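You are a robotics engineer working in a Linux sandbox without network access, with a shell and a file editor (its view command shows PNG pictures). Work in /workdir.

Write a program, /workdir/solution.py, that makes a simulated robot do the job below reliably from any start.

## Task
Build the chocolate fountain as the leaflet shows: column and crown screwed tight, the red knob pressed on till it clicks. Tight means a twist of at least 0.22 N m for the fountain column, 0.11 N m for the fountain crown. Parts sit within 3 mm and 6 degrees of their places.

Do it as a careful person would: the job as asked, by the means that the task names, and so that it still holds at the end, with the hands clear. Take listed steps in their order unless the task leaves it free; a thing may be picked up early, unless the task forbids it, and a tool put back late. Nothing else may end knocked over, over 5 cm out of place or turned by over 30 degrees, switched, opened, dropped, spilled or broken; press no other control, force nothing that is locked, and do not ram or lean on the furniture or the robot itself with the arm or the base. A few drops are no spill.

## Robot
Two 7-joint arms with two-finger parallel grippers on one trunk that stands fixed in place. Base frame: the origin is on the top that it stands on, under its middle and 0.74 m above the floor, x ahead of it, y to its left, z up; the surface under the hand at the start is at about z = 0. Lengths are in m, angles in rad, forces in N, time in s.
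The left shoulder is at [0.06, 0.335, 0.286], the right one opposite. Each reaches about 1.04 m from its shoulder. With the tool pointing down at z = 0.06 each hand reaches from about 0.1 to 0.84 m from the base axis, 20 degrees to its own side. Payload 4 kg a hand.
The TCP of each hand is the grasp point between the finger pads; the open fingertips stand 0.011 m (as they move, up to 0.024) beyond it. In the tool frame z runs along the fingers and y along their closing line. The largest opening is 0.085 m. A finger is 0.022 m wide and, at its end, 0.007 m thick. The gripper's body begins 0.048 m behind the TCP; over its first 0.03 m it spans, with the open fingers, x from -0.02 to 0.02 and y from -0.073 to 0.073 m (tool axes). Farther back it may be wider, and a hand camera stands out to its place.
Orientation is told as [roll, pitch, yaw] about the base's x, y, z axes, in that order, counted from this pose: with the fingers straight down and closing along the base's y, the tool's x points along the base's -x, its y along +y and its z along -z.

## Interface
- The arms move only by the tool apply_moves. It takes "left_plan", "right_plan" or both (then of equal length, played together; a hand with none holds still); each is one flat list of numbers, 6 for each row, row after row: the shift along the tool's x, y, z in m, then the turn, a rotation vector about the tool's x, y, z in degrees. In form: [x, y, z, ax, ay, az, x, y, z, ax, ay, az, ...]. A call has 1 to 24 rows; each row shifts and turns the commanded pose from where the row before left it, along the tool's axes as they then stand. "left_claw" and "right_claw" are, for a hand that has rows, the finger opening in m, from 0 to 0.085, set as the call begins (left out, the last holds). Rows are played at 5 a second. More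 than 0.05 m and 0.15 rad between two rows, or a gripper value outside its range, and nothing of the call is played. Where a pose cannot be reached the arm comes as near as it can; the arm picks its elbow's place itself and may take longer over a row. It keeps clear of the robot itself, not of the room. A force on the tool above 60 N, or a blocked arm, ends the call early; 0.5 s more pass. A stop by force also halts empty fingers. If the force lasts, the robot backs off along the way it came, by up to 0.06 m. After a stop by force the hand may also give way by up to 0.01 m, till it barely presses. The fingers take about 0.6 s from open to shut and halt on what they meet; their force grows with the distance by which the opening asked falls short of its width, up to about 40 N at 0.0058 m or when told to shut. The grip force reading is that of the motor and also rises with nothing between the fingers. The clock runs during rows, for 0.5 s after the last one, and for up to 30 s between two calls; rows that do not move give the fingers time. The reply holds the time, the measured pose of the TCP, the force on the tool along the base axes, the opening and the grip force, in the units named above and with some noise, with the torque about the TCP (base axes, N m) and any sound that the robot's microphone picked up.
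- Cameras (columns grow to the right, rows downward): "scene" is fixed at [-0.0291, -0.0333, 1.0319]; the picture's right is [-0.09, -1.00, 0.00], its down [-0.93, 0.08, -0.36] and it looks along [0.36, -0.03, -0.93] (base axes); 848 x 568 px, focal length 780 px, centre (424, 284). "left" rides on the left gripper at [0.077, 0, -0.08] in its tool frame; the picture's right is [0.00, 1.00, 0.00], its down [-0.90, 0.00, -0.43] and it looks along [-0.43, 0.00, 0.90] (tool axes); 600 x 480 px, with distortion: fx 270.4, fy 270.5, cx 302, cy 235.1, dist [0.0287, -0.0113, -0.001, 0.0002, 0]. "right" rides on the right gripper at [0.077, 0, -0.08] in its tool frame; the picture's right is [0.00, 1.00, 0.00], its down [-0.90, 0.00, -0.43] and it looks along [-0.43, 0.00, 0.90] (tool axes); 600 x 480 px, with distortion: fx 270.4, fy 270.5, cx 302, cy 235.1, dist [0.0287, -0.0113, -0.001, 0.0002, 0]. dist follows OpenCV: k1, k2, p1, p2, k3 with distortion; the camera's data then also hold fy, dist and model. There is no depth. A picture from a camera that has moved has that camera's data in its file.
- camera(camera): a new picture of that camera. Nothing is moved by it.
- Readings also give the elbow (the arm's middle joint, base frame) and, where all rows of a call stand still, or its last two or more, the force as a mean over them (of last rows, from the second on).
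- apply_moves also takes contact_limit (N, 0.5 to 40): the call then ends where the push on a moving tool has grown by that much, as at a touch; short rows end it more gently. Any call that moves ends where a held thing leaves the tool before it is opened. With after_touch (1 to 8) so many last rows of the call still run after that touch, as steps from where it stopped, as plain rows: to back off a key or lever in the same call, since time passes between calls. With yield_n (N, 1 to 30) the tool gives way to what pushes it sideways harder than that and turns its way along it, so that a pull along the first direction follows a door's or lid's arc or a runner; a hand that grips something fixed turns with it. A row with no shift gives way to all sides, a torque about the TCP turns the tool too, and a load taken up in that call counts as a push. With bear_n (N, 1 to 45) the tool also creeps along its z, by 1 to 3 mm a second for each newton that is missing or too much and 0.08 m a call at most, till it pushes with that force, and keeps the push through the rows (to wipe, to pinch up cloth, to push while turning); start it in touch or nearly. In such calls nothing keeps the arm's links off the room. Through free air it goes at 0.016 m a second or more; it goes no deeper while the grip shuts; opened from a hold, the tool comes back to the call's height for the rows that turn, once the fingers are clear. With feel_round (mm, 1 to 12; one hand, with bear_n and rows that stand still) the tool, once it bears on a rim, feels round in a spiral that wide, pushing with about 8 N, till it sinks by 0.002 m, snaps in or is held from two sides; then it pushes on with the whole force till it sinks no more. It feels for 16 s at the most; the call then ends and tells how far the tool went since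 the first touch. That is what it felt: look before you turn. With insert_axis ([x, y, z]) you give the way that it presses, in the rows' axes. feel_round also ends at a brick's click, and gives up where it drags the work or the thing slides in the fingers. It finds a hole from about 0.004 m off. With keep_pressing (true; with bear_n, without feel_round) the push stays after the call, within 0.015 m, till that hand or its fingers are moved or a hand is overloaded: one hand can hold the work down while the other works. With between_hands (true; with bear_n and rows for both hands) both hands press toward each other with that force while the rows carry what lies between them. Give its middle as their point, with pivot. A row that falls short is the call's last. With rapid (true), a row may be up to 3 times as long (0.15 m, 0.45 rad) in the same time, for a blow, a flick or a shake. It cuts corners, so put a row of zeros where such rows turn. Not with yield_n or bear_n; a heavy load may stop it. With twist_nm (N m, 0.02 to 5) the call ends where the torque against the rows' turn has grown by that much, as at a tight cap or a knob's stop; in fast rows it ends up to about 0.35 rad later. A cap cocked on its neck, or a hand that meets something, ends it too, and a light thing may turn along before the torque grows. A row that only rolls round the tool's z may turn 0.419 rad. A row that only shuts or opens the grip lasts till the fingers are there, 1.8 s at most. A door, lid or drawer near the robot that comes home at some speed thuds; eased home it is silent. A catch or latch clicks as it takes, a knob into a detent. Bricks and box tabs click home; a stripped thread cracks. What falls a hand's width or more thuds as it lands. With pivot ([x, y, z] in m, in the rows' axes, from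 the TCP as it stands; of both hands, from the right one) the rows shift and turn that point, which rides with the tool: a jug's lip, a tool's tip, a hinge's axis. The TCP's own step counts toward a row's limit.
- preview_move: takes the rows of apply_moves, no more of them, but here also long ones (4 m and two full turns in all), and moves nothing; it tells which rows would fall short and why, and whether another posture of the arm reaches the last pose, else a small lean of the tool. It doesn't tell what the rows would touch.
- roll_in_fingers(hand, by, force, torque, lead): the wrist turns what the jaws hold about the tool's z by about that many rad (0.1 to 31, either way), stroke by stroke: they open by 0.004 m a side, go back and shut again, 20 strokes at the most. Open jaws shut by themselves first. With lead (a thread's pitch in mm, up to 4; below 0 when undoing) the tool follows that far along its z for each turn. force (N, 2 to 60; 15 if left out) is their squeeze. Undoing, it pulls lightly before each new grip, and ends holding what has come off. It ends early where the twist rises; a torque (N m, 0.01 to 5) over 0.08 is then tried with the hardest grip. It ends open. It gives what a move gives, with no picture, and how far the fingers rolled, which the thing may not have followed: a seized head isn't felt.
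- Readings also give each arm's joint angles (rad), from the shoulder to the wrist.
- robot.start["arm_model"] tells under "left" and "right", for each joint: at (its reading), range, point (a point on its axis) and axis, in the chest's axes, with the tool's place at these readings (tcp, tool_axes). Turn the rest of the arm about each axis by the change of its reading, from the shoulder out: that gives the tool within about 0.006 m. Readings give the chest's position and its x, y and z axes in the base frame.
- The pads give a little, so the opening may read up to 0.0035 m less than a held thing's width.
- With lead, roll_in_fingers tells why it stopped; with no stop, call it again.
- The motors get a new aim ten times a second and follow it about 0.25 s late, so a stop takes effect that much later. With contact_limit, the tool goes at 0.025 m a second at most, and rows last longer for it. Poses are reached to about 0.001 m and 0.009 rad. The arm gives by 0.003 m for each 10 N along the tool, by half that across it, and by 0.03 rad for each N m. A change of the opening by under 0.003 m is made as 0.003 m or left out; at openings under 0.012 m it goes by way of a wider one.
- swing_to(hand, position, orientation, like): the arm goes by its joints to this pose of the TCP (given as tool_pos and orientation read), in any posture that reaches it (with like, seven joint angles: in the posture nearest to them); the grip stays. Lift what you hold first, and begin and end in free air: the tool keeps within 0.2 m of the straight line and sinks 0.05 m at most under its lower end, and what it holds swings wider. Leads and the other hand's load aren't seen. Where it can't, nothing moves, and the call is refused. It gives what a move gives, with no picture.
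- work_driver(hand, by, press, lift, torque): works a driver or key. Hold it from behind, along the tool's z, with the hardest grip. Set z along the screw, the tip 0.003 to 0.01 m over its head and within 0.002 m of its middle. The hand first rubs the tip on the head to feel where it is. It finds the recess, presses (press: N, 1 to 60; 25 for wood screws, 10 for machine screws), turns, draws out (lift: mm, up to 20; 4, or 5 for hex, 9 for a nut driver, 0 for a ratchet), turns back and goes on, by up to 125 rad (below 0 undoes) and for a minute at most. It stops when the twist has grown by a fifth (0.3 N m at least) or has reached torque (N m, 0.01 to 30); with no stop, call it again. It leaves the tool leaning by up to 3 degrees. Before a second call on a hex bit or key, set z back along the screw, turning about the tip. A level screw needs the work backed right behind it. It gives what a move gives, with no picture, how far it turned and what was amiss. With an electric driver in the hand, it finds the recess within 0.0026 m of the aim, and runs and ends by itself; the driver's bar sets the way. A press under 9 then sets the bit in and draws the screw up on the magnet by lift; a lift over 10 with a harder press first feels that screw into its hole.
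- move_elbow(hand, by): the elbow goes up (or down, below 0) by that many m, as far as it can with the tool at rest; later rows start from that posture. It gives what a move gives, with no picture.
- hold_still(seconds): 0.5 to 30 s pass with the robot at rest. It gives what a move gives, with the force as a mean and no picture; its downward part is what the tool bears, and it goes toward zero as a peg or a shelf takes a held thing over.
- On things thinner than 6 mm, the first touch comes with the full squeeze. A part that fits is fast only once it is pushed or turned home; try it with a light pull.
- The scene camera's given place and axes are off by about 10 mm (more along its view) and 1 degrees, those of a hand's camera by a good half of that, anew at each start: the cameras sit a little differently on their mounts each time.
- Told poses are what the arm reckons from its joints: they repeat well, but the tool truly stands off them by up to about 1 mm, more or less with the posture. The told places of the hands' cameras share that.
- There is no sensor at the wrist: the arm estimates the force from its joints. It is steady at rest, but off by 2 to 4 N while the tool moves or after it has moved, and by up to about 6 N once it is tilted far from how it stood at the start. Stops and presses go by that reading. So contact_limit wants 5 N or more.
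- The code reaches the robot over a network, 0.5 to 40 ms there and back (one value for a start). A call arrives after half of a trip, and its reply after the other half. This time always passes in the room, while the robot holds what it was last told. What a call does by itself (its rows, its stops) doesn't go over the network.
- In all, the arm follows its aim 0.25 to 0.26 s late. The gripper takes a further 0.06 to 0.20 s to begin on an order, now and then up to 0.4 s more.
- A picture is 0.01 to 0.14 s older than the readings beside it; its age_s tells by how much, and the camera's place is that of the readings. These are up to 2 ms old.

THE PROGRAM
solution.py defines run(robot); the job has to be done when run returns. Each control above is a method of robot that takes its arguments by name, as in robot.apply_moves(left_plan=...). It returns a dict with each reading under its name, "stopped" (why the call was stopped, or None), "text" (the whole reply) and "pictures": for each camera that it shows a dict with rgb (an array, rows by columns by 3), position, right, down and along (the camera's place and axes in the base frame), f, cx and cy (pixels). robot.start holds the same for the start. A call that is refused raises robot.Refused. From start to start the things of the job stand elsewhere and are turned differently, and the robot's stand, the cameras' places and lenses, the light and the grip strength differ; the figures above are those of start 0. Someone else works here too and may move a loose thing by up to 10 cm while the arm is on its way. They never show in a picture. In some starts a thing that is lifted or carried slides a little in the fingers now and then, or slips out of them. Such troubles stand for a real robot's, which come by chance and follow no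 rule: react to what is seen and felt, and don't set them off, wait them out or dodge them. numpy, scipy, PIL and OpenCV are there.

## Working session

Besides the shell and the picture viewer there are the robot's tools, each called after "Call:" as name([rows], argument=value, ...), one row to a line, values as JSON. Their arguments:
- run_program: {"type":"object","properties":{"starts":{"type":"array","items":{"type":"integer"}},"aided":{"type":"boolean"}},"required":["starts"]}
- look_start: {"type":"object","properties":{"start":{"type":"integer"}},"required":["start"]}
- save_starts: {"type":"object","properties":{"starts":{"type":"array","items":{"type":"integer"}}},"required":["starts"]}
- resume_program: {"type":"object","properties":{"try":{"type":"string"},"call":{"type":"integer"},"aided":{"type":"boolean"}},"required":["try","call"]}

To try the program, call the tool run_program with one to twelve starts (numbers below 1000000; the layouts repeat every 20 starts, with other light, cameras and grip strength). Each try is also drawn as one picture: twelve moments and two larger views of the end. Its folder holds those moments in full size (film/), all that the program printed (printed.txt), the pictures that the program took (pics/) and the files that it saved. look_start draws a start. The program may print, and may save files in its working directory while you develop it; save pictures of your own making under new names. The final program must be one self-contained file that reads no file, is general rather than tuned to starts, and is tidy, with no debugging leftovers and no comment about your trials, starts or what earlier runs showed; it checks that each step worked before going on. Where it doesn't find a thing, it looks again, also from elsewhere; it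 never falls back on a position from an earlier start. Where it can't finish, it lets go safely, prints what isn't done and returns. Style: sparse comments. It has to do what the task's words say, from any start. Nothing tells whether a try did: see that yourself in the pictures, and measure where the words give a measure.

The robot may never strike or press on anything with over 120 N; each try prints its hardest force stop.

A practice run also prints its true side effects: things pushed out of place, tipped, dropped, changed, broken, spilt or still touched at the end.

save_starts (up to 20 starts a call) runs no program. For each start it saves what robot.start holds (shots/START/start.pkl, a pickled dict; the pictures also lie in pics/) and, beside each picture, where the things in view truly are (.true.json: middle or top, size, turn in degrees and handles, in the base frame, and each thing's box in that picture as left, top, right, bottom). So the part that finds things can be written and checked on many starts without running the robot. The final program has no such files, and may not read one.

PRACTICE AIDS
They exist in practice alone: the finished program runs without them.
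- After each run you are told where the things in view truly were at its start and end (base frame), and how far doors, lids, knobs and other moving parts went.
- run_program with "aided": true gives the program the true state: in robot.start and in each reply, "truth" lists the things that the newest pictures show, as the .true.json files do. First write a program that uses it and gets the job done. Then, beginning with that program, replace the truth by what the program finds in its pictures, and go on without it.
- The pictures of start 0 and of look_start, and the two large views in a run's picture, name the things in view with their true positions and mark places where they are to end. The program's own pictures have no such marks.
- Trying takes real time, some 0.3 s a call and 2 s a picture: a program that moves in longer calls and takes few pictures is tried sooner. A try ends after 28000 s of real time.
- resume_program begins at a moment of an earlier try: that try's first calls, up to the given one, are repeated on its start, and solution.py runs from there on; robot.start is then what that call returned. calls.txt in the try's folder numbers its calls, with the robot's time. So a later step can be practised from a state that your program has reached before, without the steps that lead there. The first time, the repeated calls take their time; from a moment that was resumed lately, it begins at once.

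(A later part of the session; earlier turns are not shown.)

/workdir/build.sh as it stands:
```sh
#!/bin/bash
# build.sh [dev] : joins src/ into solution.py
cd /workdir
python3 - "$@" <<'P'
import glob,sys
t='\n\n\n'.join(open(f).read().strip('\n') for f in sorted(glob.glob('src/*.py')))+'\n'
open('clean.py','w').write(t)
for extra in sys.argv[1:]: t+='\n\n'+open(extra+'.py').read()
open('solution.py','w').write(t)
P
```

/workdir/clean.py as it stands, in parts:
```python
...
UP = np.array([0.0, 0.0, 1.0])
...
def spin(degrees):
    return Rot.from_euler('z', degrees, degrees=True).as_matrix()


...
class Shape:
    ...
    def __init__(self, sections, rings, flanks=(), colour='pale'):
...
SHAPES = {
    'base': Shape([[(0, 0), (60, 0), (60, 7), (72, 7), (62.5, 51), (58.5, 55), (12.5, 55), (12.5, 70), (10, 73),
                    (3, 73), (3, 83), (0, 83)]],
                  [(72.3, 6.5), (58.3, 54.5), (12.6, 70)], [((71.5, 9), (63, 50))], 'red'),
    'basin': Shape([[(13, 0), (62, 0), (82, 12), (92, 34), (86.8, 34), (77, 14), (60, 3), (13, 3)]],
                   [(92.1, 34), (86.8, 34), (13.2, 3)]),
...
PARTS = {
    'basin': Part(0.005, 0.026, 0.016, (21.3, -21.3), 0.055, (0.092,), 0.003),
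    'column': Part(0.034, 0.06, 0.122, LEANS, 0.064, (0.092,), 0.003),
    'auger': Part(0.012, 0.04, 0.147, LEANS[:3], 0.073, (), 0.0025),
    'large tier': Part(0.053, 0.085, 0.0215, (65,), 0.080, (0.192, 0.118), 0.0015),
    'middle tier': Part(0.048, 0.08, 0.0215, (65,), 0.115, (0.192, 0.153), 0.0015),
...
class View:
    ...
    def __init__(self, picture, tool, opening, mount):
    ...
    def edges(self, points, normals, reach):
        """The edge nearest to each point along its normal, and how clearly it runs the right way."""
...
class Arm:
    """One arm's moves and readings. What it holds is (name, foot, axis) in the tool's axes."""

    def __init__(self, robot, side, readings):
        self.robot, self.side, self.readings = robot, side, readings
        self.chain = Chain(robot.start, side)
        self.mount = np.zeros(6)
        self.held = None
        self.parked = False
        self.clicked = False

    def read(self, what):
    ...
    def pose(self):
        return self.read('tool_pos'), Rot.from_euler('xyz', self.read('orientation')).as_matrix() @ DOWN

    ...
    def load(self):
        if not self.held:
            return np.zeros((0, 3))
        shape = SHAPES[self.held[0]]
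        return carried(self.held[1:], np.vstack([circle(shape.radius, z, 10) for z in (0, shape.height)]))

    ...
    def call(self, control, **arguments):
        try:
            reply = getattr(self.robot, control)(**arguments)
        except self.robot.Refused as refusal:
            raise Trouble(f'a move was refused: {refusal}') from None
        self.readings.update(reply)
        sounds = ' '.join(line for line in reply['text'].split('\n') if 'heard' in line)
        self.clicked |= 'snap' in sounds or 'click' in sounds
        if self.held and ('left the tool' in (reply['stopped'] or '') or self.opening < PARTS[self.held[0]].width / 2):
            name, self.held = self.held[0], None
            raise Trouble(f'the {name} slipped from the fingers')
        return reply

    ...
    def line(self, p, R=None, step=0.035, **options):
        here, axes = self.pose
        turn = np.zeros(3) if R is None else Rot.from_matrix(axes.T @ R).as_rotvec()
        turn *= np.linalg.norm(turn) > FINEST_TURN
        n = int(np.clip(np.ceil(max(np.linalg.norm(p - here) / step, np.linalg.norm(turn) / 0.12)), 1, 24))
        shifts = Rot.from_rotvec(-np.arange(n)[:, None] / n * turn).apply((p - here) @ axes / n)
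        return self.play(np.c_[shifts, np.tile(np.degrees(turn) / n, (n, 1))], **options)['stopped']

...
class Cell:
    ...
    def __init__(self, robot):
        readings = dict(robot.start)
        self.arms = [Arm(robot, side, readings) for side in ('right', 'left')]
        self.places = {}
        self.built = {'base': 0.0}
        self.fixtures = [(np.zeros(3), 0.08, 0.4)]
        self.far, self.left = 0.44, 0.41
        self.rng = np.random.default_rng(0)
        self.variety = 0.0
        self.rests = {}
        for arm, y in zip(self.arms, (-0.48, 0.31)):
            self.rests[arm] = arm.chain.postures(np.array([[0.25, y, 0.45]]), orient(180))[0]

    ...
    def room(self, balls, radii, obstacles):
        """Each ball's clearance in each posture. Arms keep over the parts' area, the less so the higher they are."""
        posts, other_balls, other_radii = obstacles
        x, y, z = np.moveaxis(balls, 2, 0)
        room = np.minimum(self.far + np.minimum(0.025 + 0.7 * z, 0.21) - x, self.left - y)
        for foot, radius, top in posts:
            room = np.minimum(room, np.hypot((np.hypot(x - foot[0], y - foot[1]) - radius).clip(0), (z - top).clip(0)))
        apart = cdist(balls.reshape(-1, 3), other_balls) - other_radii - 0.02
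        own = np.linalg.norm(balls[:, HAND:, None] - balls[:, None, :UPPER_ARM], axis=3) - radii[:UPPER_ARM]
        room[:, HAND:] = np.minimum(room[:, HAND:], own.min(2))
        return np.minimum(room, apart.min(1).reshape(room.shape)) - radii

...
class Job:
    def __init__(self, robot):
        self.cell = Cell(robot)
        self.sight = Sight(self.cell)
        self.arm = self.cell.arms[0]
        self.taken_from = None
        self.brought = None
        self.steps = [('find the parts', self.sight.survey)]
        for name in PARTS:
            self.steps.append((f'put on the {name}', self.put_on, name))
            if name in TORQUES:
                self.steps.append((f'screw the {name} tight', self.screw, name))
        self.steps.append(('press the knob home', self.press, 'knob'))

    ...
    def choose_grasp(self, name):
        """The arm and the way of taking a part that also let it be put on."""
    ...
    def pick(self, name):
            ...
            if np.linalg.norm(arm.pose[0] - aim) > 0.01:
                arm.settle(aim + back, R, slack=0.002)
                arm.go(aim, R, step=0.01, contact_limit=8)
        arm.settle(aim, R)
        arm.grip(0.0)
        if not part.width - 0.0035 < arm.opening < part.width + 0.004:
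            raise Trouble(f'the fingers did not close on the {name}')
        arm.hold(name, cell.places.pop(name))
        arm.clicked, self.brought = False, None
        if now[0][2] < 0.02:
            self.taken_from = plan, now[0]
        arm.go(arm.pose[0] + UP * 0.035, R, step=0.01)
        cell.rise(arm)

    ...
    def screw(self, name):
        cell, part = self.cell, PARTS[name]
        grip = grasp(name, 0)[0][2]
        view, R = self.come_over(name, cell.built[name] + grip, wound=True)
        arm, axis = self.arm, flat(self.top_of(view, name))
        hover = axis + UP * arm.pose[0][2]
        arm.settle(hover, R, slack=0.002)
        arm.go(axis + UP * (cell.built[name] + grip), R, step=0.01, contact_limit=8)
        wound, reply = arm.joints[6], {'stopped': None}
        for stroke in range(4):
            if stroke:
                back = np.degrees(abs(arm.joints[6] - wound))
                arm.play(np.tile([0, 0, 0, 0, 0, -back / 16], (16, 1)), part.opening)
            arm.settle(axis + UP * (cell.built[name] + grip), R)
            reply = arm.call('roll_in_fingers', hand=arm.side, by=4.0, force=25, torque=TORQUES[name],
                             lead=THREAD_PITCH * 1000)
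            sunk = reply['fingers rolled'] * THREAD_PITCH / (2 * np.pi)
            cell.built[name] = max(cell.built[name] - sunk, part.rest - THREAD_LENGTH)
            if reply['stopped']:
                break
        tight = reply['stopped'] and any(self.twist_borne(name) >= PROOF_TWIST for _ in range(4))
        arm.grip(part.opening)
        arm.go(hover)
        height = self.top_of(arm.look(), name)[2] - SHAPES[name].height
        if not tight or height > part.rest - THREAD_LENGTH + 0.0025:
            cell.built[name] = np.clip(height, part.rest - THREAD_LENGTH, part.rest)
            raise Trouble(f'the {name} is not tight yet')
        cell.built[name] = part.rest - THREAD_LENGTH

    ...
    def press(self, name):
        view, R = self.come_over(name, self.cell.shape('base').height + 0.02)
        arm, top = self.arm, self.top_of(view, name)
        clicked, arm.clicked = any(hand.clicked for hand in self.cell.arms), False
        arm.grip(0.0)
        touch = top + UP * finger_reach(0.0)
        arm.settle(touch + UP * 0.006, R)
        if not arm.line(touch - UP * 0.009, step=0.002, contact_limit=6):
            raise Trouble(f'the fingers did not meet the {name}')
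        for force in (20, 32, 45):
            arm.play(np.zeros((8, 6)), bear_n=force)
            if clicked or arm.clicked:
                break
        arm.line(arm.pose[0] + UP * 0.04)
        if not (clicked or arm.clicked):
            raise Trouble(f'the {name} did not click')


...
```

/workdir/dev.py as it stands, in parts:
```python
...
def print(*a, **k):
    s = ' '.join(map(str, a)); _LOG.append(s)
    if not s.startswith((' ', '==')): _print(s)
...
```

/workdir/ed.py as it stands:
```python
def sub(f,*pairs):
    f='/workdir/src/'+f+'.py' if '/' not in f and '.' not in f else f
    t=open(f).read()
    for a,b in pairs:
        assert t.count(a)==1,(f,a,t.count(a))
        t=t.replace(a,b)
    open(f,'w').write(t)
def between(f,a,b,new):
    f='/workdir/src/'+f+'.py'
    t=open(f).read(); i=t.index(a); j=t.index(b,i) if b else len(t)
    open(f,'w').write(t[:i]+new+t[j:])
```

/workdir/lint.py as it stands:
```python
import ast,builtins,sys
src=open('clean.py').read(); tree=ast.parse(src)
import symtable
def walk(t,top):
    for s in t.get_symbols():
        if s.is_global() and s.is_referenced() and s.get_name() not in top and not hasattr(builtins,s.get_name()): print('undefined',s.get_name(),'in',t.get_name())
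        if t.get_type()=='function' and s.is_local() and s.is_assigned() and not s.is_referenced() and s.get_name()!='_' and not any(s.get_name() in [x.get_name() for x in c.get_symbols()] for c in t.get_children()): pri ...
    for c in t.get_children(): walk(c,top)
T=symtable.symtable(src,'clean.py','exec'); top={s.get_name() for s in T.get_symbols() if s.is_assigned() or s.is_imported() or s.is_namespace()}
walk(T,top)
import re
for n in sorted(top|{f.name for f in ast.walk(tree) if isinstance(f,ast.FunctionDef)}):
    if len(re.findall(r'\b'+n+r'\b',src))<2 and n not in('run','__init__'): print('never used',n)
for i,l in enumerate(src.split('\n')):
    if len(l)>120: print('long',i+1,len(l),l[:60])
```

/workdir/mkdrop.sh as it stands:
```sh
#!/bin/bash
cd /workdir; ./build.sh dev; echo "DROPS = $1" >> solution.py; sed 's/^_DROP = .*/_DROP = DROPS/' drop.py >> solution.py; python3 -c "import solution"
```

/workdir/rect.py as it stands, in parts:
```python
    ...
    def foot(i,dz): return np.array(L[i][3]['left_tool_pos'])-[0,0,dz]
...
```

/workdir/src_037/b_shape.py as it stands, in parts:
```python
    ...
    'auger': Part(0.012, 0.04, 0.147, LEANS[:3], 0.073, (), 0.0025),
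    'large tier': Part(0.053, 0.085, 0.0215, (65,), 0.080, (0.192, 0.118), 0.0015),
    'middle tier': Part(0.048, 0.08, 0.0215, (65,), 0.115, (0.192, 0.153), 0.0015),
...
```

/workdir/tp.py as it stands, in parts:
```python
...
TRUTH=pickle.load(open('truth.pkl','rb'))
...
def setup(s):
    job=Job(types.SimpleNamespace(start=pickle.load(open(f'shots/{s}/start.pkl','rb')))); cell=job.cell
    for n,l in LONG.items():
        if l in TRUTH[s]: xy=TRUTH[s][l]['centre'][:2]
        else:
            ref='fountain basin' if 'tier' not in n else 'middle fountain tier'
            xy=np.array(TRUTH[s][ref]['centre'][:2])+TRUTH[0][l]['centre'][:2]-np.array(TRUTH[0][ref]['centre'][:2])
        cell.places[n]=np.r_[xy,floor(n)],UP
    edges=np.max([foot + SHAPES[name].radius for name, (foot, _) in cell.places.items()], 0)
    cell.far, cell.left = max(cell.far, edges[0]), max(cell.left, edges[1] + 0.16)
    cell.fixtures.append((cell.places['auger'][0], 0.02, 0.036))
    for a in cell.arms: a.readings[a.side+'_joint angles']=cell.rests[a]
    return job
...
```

Call:
run_program(starts=[0,1,2,3,4,5], aided=true)

```text
start 0: the program ran to its end; ended at 1242 s after 431 calls; force stops 0; side effects: none; picture: runs/038_start0/film.png
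truly, at the start (base frame, m): fountain base middle [0.412, -0.098, 0.042], turned -91.0 degrees; fountain basin middle [0.404, 0.218, 0.021], turned -92.0 degrees; fountain auger middle [0.329, 0.07, 0.097], turned -92.0 degrees; large fountain tier middle [0.432, -0.391, 0.02], turned -91.0 degrees; middle fountain tier middle [0.303, -0.265, 0.02], turned -91.0 degrees; small fountain tier middle [0.287, -0.41, 0.02], turned -91.0 degrees; fountain column middle [0.439, 0.066, 0.079], turned -92.0 degrees; fountain crown middle [0.263, 0.262, 0.019], turned -92.0 degrees; auger knob middle [0.259, 0.162, 0.016], turned -92.0 degrees; leaflet middle [0.644, -0.198, 0.133], turned -89.0 degrees; tier tray middle [0.372, -0.336, 0.006], turned -91.0 degrees; basin tray middle [0.363, 0.174, 0.017], turned -92.0 degrees
truly, at the end (base frame, m): fountain base middle [0.412, -0.098, 0.042], turned -91.0 degrees; fountain basin middle [0.412, -0.098, 0.072], turned 54.0 degrees; fountain auger middle [0.329, 0.07, 0.097], turned -92.0 degrees; large fountain tier middle [0.432, -0.391, 0.02], turned -91.0 degrees; middle fountain tier middle [0.303, -0.265, 0.02], turned -91.0 degrees; small fountain tier middle [0.287, -0.41, 0.02], turned -91.0 degrees; fountain column middle [0.451, -0.09, 0.096], turned 57.0 degrees; fountain crown middle [0.263, 0.262, 0.019], turned -92.0 degrees; auger knob middle [0.259, 0.162, 0.016], turned -92.0 degrees
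DROP column B [ 0.3555 -0.042   0.3554] [([0.451, -0.09, 0.096], 79)]
While trying to put on the column: the column slipped from the fingers.
While trying to put on the column: the column was not found.
While trying to put on the column: the column was not found.
While trying to put on the column: the column was not found.
While trying to put on the column: the column was not found.
While trying to put on the column: the column was not found.
While trying to put on the column: the column was not found.
Stopped: could not put on the column. Not done: put on the column.
calls 430 looks 116 cpu 212

start 1: the program ran to its end; ended at 227 s after 120 calls; force stops 0; side effects: none; picture: runs/038_start1/film.png
truly, at the start (base frame, m): fountain base middle [0.35, -0.052, 0.042], turned -97.0 degrees; fountain basin middle [0.394, 0.265, 0.021], turned -89.0 degrees; fountain auger middle [0.326, 0.115, 0.097], turned -89.0 degrees; large fountain tier middle [0.377, -0.373, 0.02], turned -94.0 degrees; middle fountain tier middle [0.255, -0.24, 0.02], turned -94.0 degrees; small fountain tier middle [0.231, -0.384, 0.02], turned -94.0 degrees; fountain column middle [0.436, 0.116, 0.079], turned -89.0 degrees; fountain crown middle [0.251, 0.304, 0.019], turned -89.0 degrees; auger knob middle [0.252, 0.204, 0.016], turned -89.0 degrees; leaflet middle [0.636, -0.162, 0.133], turned -90.0 degrees; basin tray middle [0.355, 0.22, 0.017], turned -89.0 degrees; tier tray middle [0.321, -0.315, 0.006], turned -94.0 degrees
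truly, at the end (base frame, m): fountain base middle [0.35, -0.052, 0.042], turned -97.0 degrees; fountain basin middle [0.35, -0.051, 0.072], turned 76.0 degrees; fountain auger middle [0.326, 0.115, 0.097], turned -89.0 degrees; large fountain tier middle [0.377, -0.373, 0.02], turned -94.0 degrees; middle fountain tier middle [0.255, -0.24, 0.02], turned -94.0 degrees; small fountain tier middle [0.231, -0.384, 0.02], turned -94.0 degrees; fountain column middle [0.35, -0.052, 0.139], turned -158.0 degrees; fountain crown middle [0.251, 0.304, 0.019], turned -89.0 degrees; auger knob middle [0.252, 0.204, 0.016], turned -89.0 degrees
DROP column A [0.4368 0.1158 0.3551] [([0.437, 0.116, 0.079], 0)]
While trying to put on the column: the column slipped from the fingers.
The fountain is built.
calls 119 looks 29 cpu 45

start 2: the program ran to its end; ended at 221 s after 118 calls; force stops 0; side effects: none; picture: runs/038_start2/film.png
truly, at the start (base frame, m): fountain base middle [0.314, -0.007, 0.042], turned -112.0 degrees; fountain basin middle [0.365, 0.31, 0.021], turned -90.0 degrees; fountain auger middle [0.295, 0.16, 0.097], turned -90.0 degrees; large fountain tier middle [0.375, -0.325, 0.02], turned -79.0 degrees; middle fountain tier middle [0.224, -0.226, 0.02], turned -79.0 degrees; small fountain tier middle [0.236, -0.372, 0.02], turned -79.0 degrees; fountain column middle [0.405, 0.16, 0.079], turned -90.0 degrees; auger knob middle [0.222, 0.25, 0.016], turned -90.0 degrees; basin tray middle [0.325, 0.265, 0.017], turned -90.0 degrees; leaflet middle [0.59, -0.005, 0.133], turned -90.0 degrees; tier tray middle [0.306, -0.282, 0.006], turned -79.0 degrees
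truly, at the end (base frame, m): fountain base middle [0.314, -0.007, 0.042], turned -112.0 degrees; fountain basin middle [0.314, -0.007, 0.072], turned 105.0 degrees; fountain auger middle [0.295, 0.16, 0.097], turned -90.0 degrees; large fountain tier middle [0.375, -0.325, 0.02], turned -79.0 degrees; middle fountain tier middle [0.224, -0.226, 0.02], turned -79.0 degrees; small fountain tier middle [0.236, -0.372, 0.02], turned -79.0 degrees; fountain column middle [0.314, -0.007, 0.139], turned -128.0 degrees; fountain crown middle [0.222, 0.35, 0.019], turned -90.0 degrees; auger knob middle [0.222, 0.25, 0.016], turned -90.0 degrees
DROP column A [0.4052 0.159  0.3555] [([0.405, 0.159, 0.079], 0)]
While trying to put on the column: the column slipped from the fingers.
The fountain is built.
calls 117 looks 29 cpu 47

start 3: the program ran to its end; ended at 225 s after 121 calls; force stops 0; side effects: none; picture: runs/038_start3/film.png
truly, at the start (base frame, m): fountain base middle [0.347, 0.018, 0.042], turned -94.0 degrees; fountain basin middle [0.356, 0.362, 0.021], turned -89.0 degrees; fountain auger middle [0.287, 0.211, 0.097], turned -89.0 degrees; large fountain tier middle [0.344, -0.3, 0.02], turned -98.0 degrees; middle fountain tier middle [0.232, -0.159, 0.02], turned -98.0 degrees; small fountain tier middle [0.198, -0.3, 0.02], turned -98.0 degrees; fountain column middle [0.397, 0.213, 0.079], turned -89.0 degrees; fountain crown middle [0.212, 0.4, 0.019], turned -89.0 degrees; auger knob middle [0.213, 0.3, 0.016], turned -89.0 degrees; leaflet middle [0.588, 0.028, 0.133], turned -90.0 degrees; basin tray middle [0.316, 0.317, 0.017], turned -89.0 degrees; tier tray middle [0.292, -0.238, 0.006], turned -98.0 degrees
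truly, at the end (base frame, m): fountain base middle [0.347, 0.018, 0.042], turned -94.0 degrees; fountain basin middle [0.347, 0.019, 0.072], turned 136.0 degrees; fountain auger middle [0.287, 0.211, 0.097], turned -89.0 degrees; large fountain tier middle [0.344, -0.3, 0.02], turned -98.0 degrees; middle fountain tier middle [0.232, -0.159, 0.02], turned -98.0 degrees; small fountain tier middle [0.198, -0.3, 0.02], turned -98.0 degrees; fountain column middle [0.347, 0.018, 0.139], turned -114.0 degrees; fountain crown middle [0.212, 0.4, 0.019], turned -89.0 degrees; auger knob middle [0.213, 0.3, 0.016], turned -89.0 degrees
DROP column A [0.3985 0.2125 0.3549] [([0.398, 0.213, 0.079], 0)]
While trying to put on the column: the column slipped from the fingers.
The fountain is built.
calls 120 looks 29 cpu 45

start 4: the program ran to its end; ended at 229 s after 125 calls; force stops 0; side effects: none; picture: runs/038_start4/film.png
truly, at the start (base frame, m): fountain base middle [0.326, -0.052, 0.042], turned -66.0 degrees; fountain basin middle [0.415, 0.26, 0.021], turned -90.0 degrees; fountain auger middle [0.345, 0.11, 0.097], turned -90.0 degrees; large fountain tier middle [0.368, -0.399, 0.02], turned -85.0 degrees; middle fountain tier middle [0.229, -0.285, 0.02], turned -85.0 degrees; small fountain tier middle [0.225, -0.43, 0.02], turned -85.0 degrees; fountain column middle [0.455, 0.11, 0.079], turned -90.0 degrees; fountain crown middle [0.272, 0.3, 0.019], turned -90.0 degrees; auger knob middle [0.272, 0.2, 0.016], turned -90.0 degrees; basin tray middle [0.375, 0.215, 0.017], turned -90.0 degrees; leaflet middle [0.646, -0.062, 0.133], turned -90.0 degrees; tier tray middle [0.304, -0.349, 0.006], turned -85.0 degrees
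truly, at the end (base frame, m): fountain base middle [0.326, -0.052, 0.042], turned -66.0 degrees; fountain basin middle [0.326, -0.051, 0.072], turned 104.0 degrees; fountain auger middle [0.345, 0.11, 0.097], turned -90.0 degrees; large fountain tier middle [0.368, -0.399, 0.02], turned -85.0 degrees; middle fountain tier middle [0.229, -0.285, 0.02], turned -85.0 degrees; small fountain tier middle [0.225, -0.43, 0.02], turned -85.0 degrees; fountain column middle [0.326, -0.052, 0.139], turned -159.0 degrees; fountain crown middle [0.272, 0.3, 0.019], turned -90.0 degrees; auger knob middle [0.272, 0.2, 0.016], turned -90.0 degrees
DROP column A [0.4518 0.1098 0.3554] [([0.454, 0.11, 0.079], 0)]
While trying to put on the column: the column slipped from the fingers.
The fountain is built.
calls 124 looks 29 cpu 43

start 5: the program ran to its end; ended at 1221 s after 427 calls; force stops 0; side effects: none; picture: runs/038_start5/film.png
truly, at the start (base frame, m): fountain base middle [0.395, -0.117, 0.042], turned -102.0 degrees; fountain basin middle [0.415, 0.21, 0.021], turned -90.0 degrees; fountain auger middle [0.345, 0.06, 0.097], turned -90.0 degrees; large fountain tier middle [0.386, -0.432, 0.02], turned -79.0 degrees; middle fountain tier middle [0.234, -0.334, 0.02], turned -79.0 degrees; small fountain tier middle [0.247, -0.48, 0.02], turned -79.0 degrees; fountain column middle [0.455, 0.06, 0.079], turned -90.0 degrees; fountain crown middle [0.272, 0.25, 0.019], turned -90.0 degrees; auger knob middle [0.272, 0.15, 0.016], turned -90.0 degrees; leaflet middle [0.641, -0.088, 0.133], turned -90.0 degrees; basin tray middle [0.375, 0.165, 0.017], turned -90.0 degrees; tier tray middle [0.316, -0.39, 0.006], turned -79.0 degrees
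truly, at the end (base frame, m): fountain base middle [0.395, -0.117, 0.042], turned -102.0 degrees; fountain basin middle [0.395, -0.117, 0.072], turned 61.0 degrees; fountain auger middle [0.345, 0.06, 0.097], turned -90.0 degrees; large fountain tier middle [0.386, -0.432, 0.02], turned -79.0 degrees; middle fountain tier middle [0.234, -0.334, 0.02], turned -79.0 degrees; small fountain tier middle [0.247, -0.48, 0.02], turned -79.0 degrees; fountain column middle [0.402, -0.136, 0.097], turned -80.0 degrees; fountain crown middle [0.272, 0.25, 0.019], turned -90.0 degrees; auger knob middle [0.272, 0.15, 0.016], turned -90.0 degrees
DROP column B [ 0.3192 -0.1359  0.3563] [([0.402, -0.136, 0.097], 86)]
While trying to put on the column: the column slipped from the fingers.
While trying to put on the column: the column was not found.
While trying to put on the column: the column was not found.
While trying to put on the column: the column was not found.
While trying to put on the column: the column was not found.
While trying to put on the column: the column was not found.
While trying to put on the column: the column was not found.
Stopped: could not put on the column. Not done: put on the column.
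calls 426 looks 116 cpu 202
```

```bash
cd /workdir; cat > t19.py <<'E'
import pickle,glob,collections,numpy as np,sys
for d in sorted(glob.glob('runs/0*/log.pkl')):
    if int(d[5:8])<int(sys.argv[1]) or int(d[5:8])==38: continue
    L=pickle.load(open(d,'rb')); F=[f for f in L['fits'] if f['who'].startswith('in_hand')]; out=[]
    for a,b in zip(F[::2],F[1::2]):
        f=b if b['score']>a['score']+.1 else a
        piv=f['extra'][1]; dp=(f['pose'][0]+piv*f['pose'][1]-f['start'][0]-piv*f['start'][1])*1000
        tilt=np.degrees(np.arccos(min(1,f['pose'][1]@f['start'][1])))
        if np.linalg.norm(dp)>2.5 or tilt>2.5: out.append('%s v%d %s %.0fdeg w%.1f'%(f['name'],f['views'][0],dp.round(1),tilt,1000*L['looks'][f['views'][0]]['opening']))
    if out: print(d[5:-8],' | '.join(out))
E
python3 t19.py 19 | cut -c1-420
```

```text
019_start4 basin v18 [-2.   0.2 -4.1] 1deg w7.1 | large tier v59 [ 0.5  1.  -0.3] 3deg w52.1
031_start15 basin v13 [ 1.4 -2.1  0.5] 0deg w7.0
031_start19 basin v13 [-0.2 -0.8 -4.2] 1deg w7.1
031_start27 large tier v37 [-0.6 -0.6  0.7] 4deg w52.7
031_start32 basin v14 [ 2.9 -1.2 -3.2] 3deg w6.4 | large tier v34 [ 0.2 -0.8  2.4] 0deg w52.4
031_start8 basin v13 [ 2.   2.  -0.2] 0deg w6.8 | large tier v35 [ 1.   1.6 -3.2] 2deg w52.0
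032_start22 basin v13 [ 0.7 -0.6 -5.7] 2deg w7.1 | knob v71 [0.9 2.  0.6] 4deg w21.3
032_start27 middle tier v56 [-0.6 -0.1 -1.4] 4deg w47.3
032_start35 basin v13 [-0.4 -1.3 -3.9] 2deg w6.8 | large tier v40 [ 0.2 -1.6 -2.8] 2deg w52.0
032_start43 basin v13 [-0.8 -2.4  0.1] 0deg w6.7
032_start51 middle tier v43 [ 0.8 -0.9 -1.5] 3deg w47.3
032_start8 basin v13 [ 2.3  4.3 -1.3] 3deg w6.1 | large tier v39 [-1.1 -2.4  3.7] 1deg w52.7
033_start100 basin v13 [-0.8 -2.3 -1.4] 1deg w6.5
033_start101 basin v13 [-0.7  0.8 -3.3] 1deg w6.9 | large tier v38 [0.5 2.3 1.2] 0deg w52.4
033_start105 middle tier v43 [-0.  -1.1 -5.2] 1deg w47.2 | small tier v55 [ 0.2 -2.8 -1.5] 2deg w42.5
033_start106 basin v13 [ 2.3 -1.8  0. ] 0deg w6.8 | middle tier v44 [ 0.8 -1.5 -2.5] 3deg w47.2 | crown v62 [ 2.7 -0.1 -2.5] 3deg w54.0
033_start108 basin v13 [ 1.4  3.1 -0.3] 0deg w6.5
037_start107 basin v13 [ 0.6  0.2 -3.4] 0deg w7.2 | middle tier v42 [ 1.  -1.2 -2.7] 1deg w47.2 | middle tier v45 [ 0.1 -0.2 -2.9] 1deg w47.2 | crown v57 [1.9 1.8 0.6] 2deg w54.7 | knob v68 [ 0.3  1.  -2.7] 1deg w21.2
037_start111 crown v57 [ 0.4  0.1 -5.8] 2deg w56.0
037_start112 large tier v39 [ 0.2 -0.7 -0.9] 3deg w52.1 | knob v74 [-0.1  1.  -2.3] 1deg w21.3
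037_start113 basin v15 [ 0.4 -2.2 -5. ] 2deg w6.7 | crown v59 [ 0.5  0.3 -4.5] 1deg w55.5
037_start114 basin v13 [-0.1 -3.7  0.4] 0deg w6.5
```

```bash
cd /workdir; sed -i 's/0\.0215, (65,)/0.0205, (65,)/' src/b_shape.py; grep -n "(65,)" src/b_shape.py; echo "ATTEMPTS = 3" >> drop.py; ./mkdrop.sh "{'large tier':'BC','middle tier':'BC','small tier':'BC'}"
```

```text
105:    'large tier': Part(0.053, 0.085, 0.0205, (65,), 0.080, (0.192, 0.118), 0.0015),
106:    'middle tier': Part(0.048, 0.08, 0.0205, (65,), 0.115, (0.192, 0.153), 0.0015),
107:    'small tier': Part(0.043, 0.075, 0.0205, (65,), 0.150, (0.192,), 0.0015),
```

Call:
run_program(starts=[6,7,8,9], aided=true)

```text
start 6: the program ran to its end; ended at 684 s after 368 calls; force stops 0; side effects: none; picture: runs/039_start6/film.png
truly, at the start (base frame, m): fountain base middle [0.282, 0.037, 0.042], turned -100.0 degrees; fountain basin middle [0.365, 0.36, 0.021], turned -90.0 degrees; fountain auger middle [0.295, 0.21, 0.097], turned -90.0 degrees; large fountain tier middle [0.381, -0.284, 0.02], turned -87.0 degrees; middle fountain tier middle [0.245, -0.166, 0.02], turned -87.0 degrees; small fountain tier middle [0.237, -0.312, 0.02], turned -87.0 degrees; fountain column middle [0.405, 0.21, 0.079], turned -90.0 degrees; fountain crown middle [0.222, 0.4, 0.019], turned -90.0 degrees; auger knob middle [0.222, 0.3, 0.016], turned -90.0 degrees; leaflet middle [0.59, 0.058, 0.133], turned -90.0 degrees; tier tray middle [0.318, -0.232, 0.006], turned -87.0 degrees; basin tray middle [0.325, 0.315, 0.017], turned -90.0 degrees
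truly, at the end (base frame, m): fountain base middle [0.282, 0.037, 0.042], turned -112.0 degrees; fountain basin middle [0.282, 0.037, 0.072], turned -154.0 degrees; fountain auger middle [0.283, 0.036, 0.163], turned -120.0 degrees; large fountain tier middle [0.283, 0.038, 0.096], turned -72.0 degrees; middle fountain tier middle [0.283, 0.037, 0.131], turned -119.0 degrees; small fountain tier middle [0.282, 0.037, 0.166], turned 108.0 degrees; fountain column middle [0.282, 0.037, 0.133], turned 176.0 degrees; fountain crown middle [0.222, 0.4, 0.019], turned -90.0 degrees; auger knob middle [0.222, 0.3, 0.016], turned -90.0 degrees
While trying to screw the column tight: the column is not tight yet.
DROP large tier B [ 0.3701 -0.1228  0.3155] [([0.365, -0.121, 0.025], 4)]
While trying to put on the large tier: the large tier slipped from the fingers.
DROP middle tier C [0.2865 0.0283 0.313 ] [([0.283, 0.037, 0.131], 0)]
While trying to put on the middle tier: the middle tier slipped from the fingers.
DROP small tier B [ 0.3722 -0.047   0.3163] [([0.48, -0.205, 0.024], 12)]
While trying to put on the small tier: the small tier slipped from the fingers.
The fountain is built.
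calls 365 looks 63 cpu 86

start 7: the program ran to its end; ended at 487 s after 228 calls; force stops 0; side effects: none; picture: runs/039_start7/film.png
truly, at the start (base frame, m): fountain base middle [0.301, -0.031, 0.042], turned -89.0 degrees; fountain basin middle [0.365, 0.31, 0.021], turned -90.0 degrees; fountain auger middle [0.295, 0.16, 0.097], turned -90.0 degrees; large fountain tier middle [0.379, -0.33, 0.02], turned -85.0 degrees; middle fountain tier middle [0.239, -0.216, 0.02], turned -85.0 degrees; small fountain tier middle [0.236, -0.361, 0.02], turned -85.0 degrees; fountain column middle [0.405, 0.16, 0.079], turned -90.0 degrees; fountain crown middle [0.222, 0.35, 0.019], turned -90.0 degrees; auger knob middle [0.222, 0.25, 0.016], turned -90.0 degrees; leaflet middle [0.6, 0.006, 0.133], turned -90.0 degrees; tier tray middle [0.314, -0.28, 0.006], turned -85.0 degrees; basin tray middle [0.325, 0.265, 0.017], turned -90.0 degrees
truly, at the end (base frame, m): fountain base middle [0.301, -0.031, 0.042], turned -89.0 degrees; fountain basin middle [0.3, -0.031, 0.072], turned -151.0 degrees; fountain auger middle [0.301, -0.031, 0.163], turned -135.0 degrees; large fountain tier middle [0.437, -0.057, 0.016], turned 9.0 degrees; middle fountain tier middle [0.239, -0.216, 0.02], turned -85.0 degrees; small fountain tier middle [0.236, -0.361, 0.02], turned -85.0 degrees; fountain column middle [0.301, -0.031, 0.133], turned -125.0 degrees; fountain crown middle [0.222, 0.35, 0.019], turned -90.0 degrees; auger knob middle [0.222, 0.25, 0.016], turned -90.0 degrees
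DROP large tier B [ 0.4387 -0.0966  0.3091] [([0.437, -0.057, 0.016], 0)]
While trying to put on the large tier: the large tier slipped from the fingers.
While trying to put on the large tier: there is no way to take the large tier.
While trying to put on the large tier: there is no way to take the large tier.
Stopped: could not put on the large tier. Not done: put on the large tier, put on the middle tier, put on the small tier.
calls 227 looks 44 cpu 76

start 8: the program ran to its end; ended at 531 s after 270 calls; force stops 0; side effects: none; picture: runs/039_start8/film.png
truly, at the start (base frame, m): fountain base middle [0.298, -0.098, 0.042], turned -105.0 degrees; fountain basin middle [0.345, 0.218, 0.021], turned -94.0 degrees; fountain auger middle [0.265, 0.073, 0.097], turned -94.0 degrees; large fountain tier middle [0.356, -0.433, 0.02], turned -93.0 degrees; middle fountain tier middle [0.233, -0.301, 0.02], turned -93.0 degrees; small fountain tier middle [0.21, -0.445, 0.02], turned -93.0 degrees; fountain column middle [0.375, 0.066, 0.079], turned -94.0 degrees; fountain crown middle [0.204, 0.267, 0.019], turned -94.0 degrees; auger knob middle [0.198, 0.167, 0.016], turned -94.0 degrees; basin tray middle [0.302, 0.176, 0.017], turned -94.0 degrees; leaflet middle [0.592, -0.109, 0.133], turned -92.0 degrees; tier tray middle [0.299, -0.375, 0.006], turned -93.0 degrees; checked tea towel middle [0.608, -0.597, 0.023], its own corners [[0.498, -0.538, 0.001], [0.564, -0.687, 0.001], [0.655, -0.733, 0.019], [0.614, -0.437, 0.001]], 23% lying open
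truly, at the end (base frame, m): fountain base middle [0.298, -0.098, 0.042], turned -106.0 degrees; fountain basin middle [0.298, -0.098, 0.072], turned -141.0 degrees; fountain auger middle [0.298, -0.098, 0.163], turned -138.0 degrees; large fountain tier middle [0.297, -0.098, 0.096], turned -105.0 degrees; middle fountain tier middle [0.298, -0.098, 0.131], turned -109.0 degrees; small fountain tier middle [0.298, -0.098, 0.166], turned -40.0 degrees; fountain column middle [0.298, -0.098, 0.133], turned -131.0 degrees; fountain crown middle [0.204, 0.267, 0.019], turned -94.0 degrees; auger knob middle [0.198, 0.167, 0.016], turned -94.0 degrees
DROP large tier C [ 0.3013 -0.0927  0.3126] [([0.298, -0.098, 0.096], 0)]
While trying to put on the large tier: the large tier slipped from the fingers.
DROP middle tier C [ 0.2997 -0.1071  0.3119] [([0.298, -0.098, 0.131], 0)]
While trying to put on the middle tier: the middle tier slipped from the fingers.
DROP small tier B [ 0.2902 -0.3899  0.3148] [([0.287, -0.376, 0.02], 0)]
While trying to put on the small tier: the small tier slipped from the fingers.
The fountain is built.
calls 267 looks 53 cpu 72

start 9: the program ran to its end; ended at 628 s after 338 calls; force stops 0; side effects: none; picture: runs/039_start9/film.png
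truly, at the start (base frame, m): fountain base middle [0.388, -0.052, 0.042], turned -105.0 degrees; fountain basin middle [0.405, 0.274, 0.021], turned -89.0 degrees; fountain auger middle [0.339, 0.122, 0.097], turned -89.0 degrees; large fountain tier middle [0.383, -0.381, 0.02], turned -85.0 degrees; middle fountain tier middle [0.244, -0.267, 0.02], turned -85.0 degrees; small fountain tier middle [0.24, -0.413, 0.02], turned -85.0 degrees; fountain column middle [0.449, 0.125, 0.079], turned -89.0 degrees; fountain crown middle [0.261, 0.31, 0.019], turned -89.0 degrees; auger knob middle [0.264, 0.21, 0.016], turned -89.0 degrees; basin tray middle [0.366, 0.228, 0.017], turned -89.0 degrees; leaflet middle [0.636, -0.045, 0.133], turned -90.0 degrees; tier tray middle [0.319, -0.331, 0.006], turned -85.0 degrees
truly, at the end (base frame, m): fountain base middle [0.388, -0.052, 0.042], turned -105.0 degrees; fountain basin middle [0.389, -0.052, 0.072], turned 77.0 degrees; fountain auger middle [0.388, -0.052, 0.163], turned -163.0 degrees; large fountain tier middle [0.388, -0.052, 0.096], turned -54.0 degrees; middle fountain tier middle [0.388, -0.052, 0.131], turned -111.0 degrees; small fountain tier middle [0.388, -0.052, 0.166], turned -37.0 degrees; fountain column middle [0.388, -0.052, 0.133], turned -157.0 degrees; fountain crown middle [0.261, 0.31, 0.019], turned -89.0 degrees; auger knob middle [0.264, 0.21, 0.016], turned -89.0 degrees
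DROP large tier B [ 0.4341 -0.2307  0.3157] [([0.435, -0.221, 0.025], 8)]
While trying to put on the large tier: the large tier slipped from the fingers.
DROP middle tier B [ 0.3435 -0.2532  0.3113] [([0.336, -0.247, 0.02], 0)]
While trying to put on the middle tier: the middle tier slipped from the fingers.
DROP small tier B [ 0.3501 -0.3777  0.3123] [([0.346, -0.358, 0.02], 0)]
While trying to put on the small tier: the small tier slipped from the fingers.
The fountain is built.
calls 335 looks 69 cpu 88
```

```bash
cd /workdir; PYTHONPATH=/workdir python3 - <<'E'
from ed import *
sub('e_cell',("""        room = np.minimum(self.far + np.minimum(0.025 + 0.7 * z, 0.21) - x, self.left - y)
""","""        far = max([self.far] + [foot[0] + SHAPES[name].radius for name, (foot, _) in self.places.items()])
        room = np.minimum(far + np.minimum(0.7 * z, 0.185) - x, self.left - y)
"""),("self.far, self.left = 0.44, 0.41","self.far, self.left = 0.465, 0.41"))
sub('f_sight',("max(cell.far, edges[0])","max(cell.far, edges[0] + 0.025)"))
E
sed -i 's/max(cell.far, edges\[0\])/max(cell.far, edges[0] + 0.025)/' tp.py
cat > t20.py <<'E'
import pickle,glob,numpy as np
np.set_printoptions(precision=3,suppress=True)
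for d in sorted(glob.glob('runs/0*/log.pkl')):
    if int(d[5:8])<19 or int(d[5:8])>37: continue
    L=pickle.load(open(d,'rb'))
    for f in L['fits']:
        if f['kind']=='det' and f['who'].startswith('locate') and f['pose'] is not None and f['score']>.5 and np.linalg.norm(f['pose'][0]-f['start'])>.012:
            print(d[5:-8],f['name'],f['who'],f['start'],f['pose'][0]-f['start'],'%.2f'%f['score'])
E
python3 t20.py; ./build.sh
```

```text
019_start1 crown locate<pick [0.252 0.304 0.003] [ 0.054 -0.053  0.   ] 0.77
019_start11 knob locate<pick [0.221 0.25  0.003] [ 0.069 -0.01   0.002] 0.53
019_start4 basin locate<pick [0.414 0.261 0.002] [-0.037 -0.028  0.002] 0.77
020_start14 knob locate<pick [0.223 0.219 0.003] [ 0.035 -0.067  0.001] 0.82
020_start16 basin locate<pick [0.415 0.26  0.003] [-0.033 -0.021  0.001] 0.89
020_start9 basin locate<pick [0.405 0.273 0.004] [-0.038 -0.044  0.   ] 0.84
031_start6 knob locate<pick [0.222 0.3   0.003] [ 0.046 -0.03   0.   ] 0.80
031_start8 auger locate<check_on [0.266 0.072 0.006] [-0.064 -0.151  0.001] 0.53
032_start35 small tier locate<pick [ 0.234 -0.289  0.004] [0.079 0.026 0.   ] 0.78
032_start50 auger locate<check_on [0.33  0.016 0.006] [-0.063 -0.145  0.001] 0.54
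032_start50 basin locate<pick [0.403 0.166 0.003] [-0.021 -0.023  0.   ] 0.91
032_start8 auger locate<check_on [0.266 0.072 0.006] [-0.061 -0.145  0.001] 0.53
033_start100 auger locate<check_on [0.329 0.069 0.007] [-0.008 -0.018 -0.   ] 0.51
033_start101 knob locate<pick [0.253 0.203 0.003] [0.082 0.026 0.001] 0.67
033_start104 small tier locate<pick [ 0.225 -0.431  0.003] [0.049 0.021 0.001] 0.74
033_start106 auger locate<check_on [0.295 0.21  0.006] [-0.007 -0.017  0.   ] 0.52
033_start108 crown locate<pick [0.206 0.267 0.003] [ 0.047 -0.07   0.001] 0.74
033_start109 auger locate<check_on [0.338 0.122 0.007] [-0.004 -0.012  0.   ] 0.52
037_start112 auger locate<check_on [0.295 0.16  0.007] [-0.055 -0.148  0.   ] 0.53
037_start112 basin locate<pick [0.365 0.31  0.003] [-0.043 -0.031  0.   ] 0.87
037_start113 basin locate<pick [0.361 0.316 0.003] [-0.028 -0.013  0.001] 0.84
037_start925 basin locate<pick [0.416 0.21  0.004] [-0.028 -0.039 -0.   ] 0.84
```

```bash
cd /workdir; cat > t20.py <<'E'
import pickle,glob,numpy as np
np.set_printoptions(precision=3,suppress=True)
out=[]
for d in sorted(glob.glob('runs/0*/log.pkl')):
    if int(d[5:8])<31: continue
    L=pickle.load(open(d,'rb'))
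    for a,f in zip(L['fits'],L['fits'][1:]):
        if f['kind']=='det' and f['who'].startswith('locate') and f['pose'] is not None and f['score']>.38 and np.linalg.norm(f['pose'][0]-f['start'])>.005:
            out.append((f['score']-a['score'],d[5:-8],f['name'],f['views'],f['who'][7:],(f['pose'][0]-f['start'])[:2],'%.2f %.2f'%(a['score'],f['score'])))
for o in sorted(out,key=lambda o:-o[0])[:34]: print(*o[1:])
E
python3 t20.py
```

```text
032_start50 basin [11] pick [-0.021 -0.023] 0.15 0.91
037_start113 basin [11] pick [-0.028 -0.013] 0.17 0.84
031_start6 knob [64] pick [ 0.046 -0.03 ] 0.15 0.80
033_start104 small tier [48] pick [0.049 0.021] 0.10 0.74
037_start112 basin [11] pick [-0.043 -0.031] 0.23 0.87
032_start35 small tier [54] pick [0.079 0.026] 0.14 0.78
037_start925 basin [11] pick [-0.028 -0.039] 0.22 0.84
033_start108 crown [55] pick [ 0.047 -0.07 ] 0.20 0.74
033_start101 knob [68] pick [0.082 0.026] 0.22 0.67
039_start9 knob [57] check_on [-0.003 -0.009] 0.38 0.56
039_start9 knob [31] check_on [ 0.001 -0.009] 0.37 0.54
039_start9 knob [62] check_on [ 0.    -0.009] 0.40 0.56
032_start51 small tier [10] check_on [-0.003 -0.006] 0.51 0.60
039_start9 knob [49] check_on [ 0.001 -0.005] 0.57 0.60
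032_start35 knob [52] check_on [-0.003 -0.005] 0.56 0.58
039_start9 knob [36] check_on [ 0.002 -0.005] 0.57 0.59
031_start6 auger [10] check_on [-0.003 -0.008] 0.53 0.55
037_start114 auger [10] check_on [0.003 0.009] 0.56 0.54
032_start22 auger [10] check_on [-0.003 -0.008] 0.58 0.55
039_start9 crown [31] check_on [ 0.   -0.01] 0.53 0.50
031_start8 auger [10] check_on [-0.064 -0.151] 0.57 0.53
033_start100 auger [10] check_on [-0.008 -0.018] 0.55 0.51
032_start50 auger [10] check_on [-0.063 -0.145] 0.58 0.54
033_start106 auger [10] check_on [-0.007 -0.017] 0.56 0.52
032_start8 auger [10] check_on [-0.061 -0.145] 0.58 0.53
037_start112 auger [10] check_on [-0.055 -0.148] 0.57 0.53
039_start8 auger [10] check_on [-0.063 -0.152] 0.58 0.53
033_start109 auger [10] check_on [-0.004 -0.012] 0.57 0.52
038_start4 auger [10] check_on [-0.006 -0.012] 0.57 0.53
033_start108 auger [10] check_on [-0.007 -0.017] 0.56 0.50
033_start106 auger [27] pick [ 0.   -0.01] 0.57 0.51
033_start105 auger [10] check_on [-0.008 -0.022] 0.54 0.45
039_start6 auger [10] check_on [-0.008 -0.021] 0.57 0.48
039_start9 auger [10] check_on [-0.009 -0.023] 0.55 0.45
```

```bash
cd /workdir; cat > t21.py <<'E'
from tp import *
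rng=np.random.default_rng(1); import collections
C=collections.Counter(); N=collections.Counter()
for s in range(20):
    job=setup(s); cell=job.cell
    for n in PARTS:
        home=cell.places[n]; tray=TRUTH[s]['tier tray' if 'tier' in n else 'basin tray']; r=SHAPES[n].radius
        k=0
        for _ in range(400):
            a=rng.uniform(0,7); p=home[0]+rng.uniform(.025,.1)*np.array([np.cos(a),np.sin(a),0])
            q=((p-tray['centre'])@spin(tray['yaw']))[:2]
            if (np.abs(q)+r>np.array(tray['size'][:2])/2-.004).any(): continue
            if any(np.linalg.norm((p-f)[:2])<r+SHAPES[m].radius+.012 for m,(f,_) in cell.places.items() if m!=n): continue
            if n!='auger' and np.linalg.norm((p-cell.fixtures[1][0])[:2])<r+.03: continue
            if n=='auger': break
            cell.places[n]=p,UP; N[n]+=1; k+=1
            try: job.choose_grasp(n)
            except Trouble: C[n]+=1; print(s,n,home[0],p-home[0])
            if k==3: break
        cell.places.pop(n,None); cell.built[n]=PARTS[n].rest
print(C,N)
E
python3 -c "
import pickle;T=pickle.load(open('truth.pkl','rb'));print(T[0]['tier tray'],T[0]['basin tray'],T[0]['leaflet'])"; timeout 560 python3 t21.py
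```

```text
{'name': 'tier tray', 'centre': [0.372, -0.336, 0.006], 'size': [0.28, 0.29, 0.011], 'yaw': -91.0, 'tilt': 0, 'foot_top_z': [0.0, 0.011], 'box': [-10, 37, 64, 232]} {'name': 'basin tray', 'centre': [0.363, 0.174, 0.017], 'size': [0.3, 0.29, 0.034], 'yaw': -92.0, 'tilt': 0, 'foot_top_z': [0.0, 0.034], 'box': [167, -15, 438, 228]} {'name': 'leaflet', 'centre': [0.644, -0.198, 0.133], 'size': [0.42, 0.193, 0.265], 'yaw': -89.0, 'tilt': 0, 'foot_top_z': [0.0, 0.265], 'box': [-10, 245, 219, 483]}
Counter() Counter({'basin': 60, 'column': 60, 'large tier': 60, 'middle tier': 60, 'small tier': 60, 'crown': 60, 'knob': 60})
```

```bash
cd /workdir; PYTHONPATH=/workdir python3 - <<'E'
from ed import *
sub('g_job',("        arm.clicked, self.brought = False, None\n","        self.brought = None\n        cell.sounds.clear()\n"),
("        clicked, arm.clicked = any(hand.clicked for hand in self.cell.arms), False\n",""),
("""            if clicked or arm.clicked:
                break
        arm.line(arm.pose[0] + UP * 0.04)
        if not (clicked or arm.clicked):
""","""            clicked = any('snap' in sound or 'click' in sound for sound in self.cell.sounds)
            if clicked:
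                break
        arm.line(arm.pose[0] + UP * 0.04)
        if not clicked:
"""),("reply['fingers rolled']","reply.get('fingers rolled', 0)"))
sub('d_arm',("""    def __init__(self, robot, side, readings):
        self.robot, self.side, self.readings = robot, side, readings
""","""    def __init__(self, robot, side, readings, sounds):
        self.robot, self.side, self.readings, self.sounds = robot, side, readings, sounds
"""),("        self.clicked = False\n",""),
("""        sounds = ' '.join(line for line in reply['text'].split('\\n') if 'heard' in line)
        self.clicked |= 'snap' in sounds or 'click' in sounds
""","""        self.sounds.extend(line for line in reply['text'].split('\\n') if 'heard' in line)
"""))
sub('e_cell',("""        readings = dict(robot.start)
        self.arms = [Arm(robot, side, readings) for side in ('right', 'left')]
""","""        readings, self.sounds = dict(robot.start), []
        self.arms = [Arm(robot, side, readings, self.sounds) for side in ('right', 'left')]
"""))
E
./build.sh; python3 lint.py | grep -v ^unused; grep -n clicked clean.py; python3 -c "import solution"; cmp clean.py solution.py; cp -r src src_040
```

```text
1199:            clicked = any('snap' in sound or 'click' in sound for sound in self.cell.sounds)
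1200:            if clicked:
1203:        if not clicked:
```

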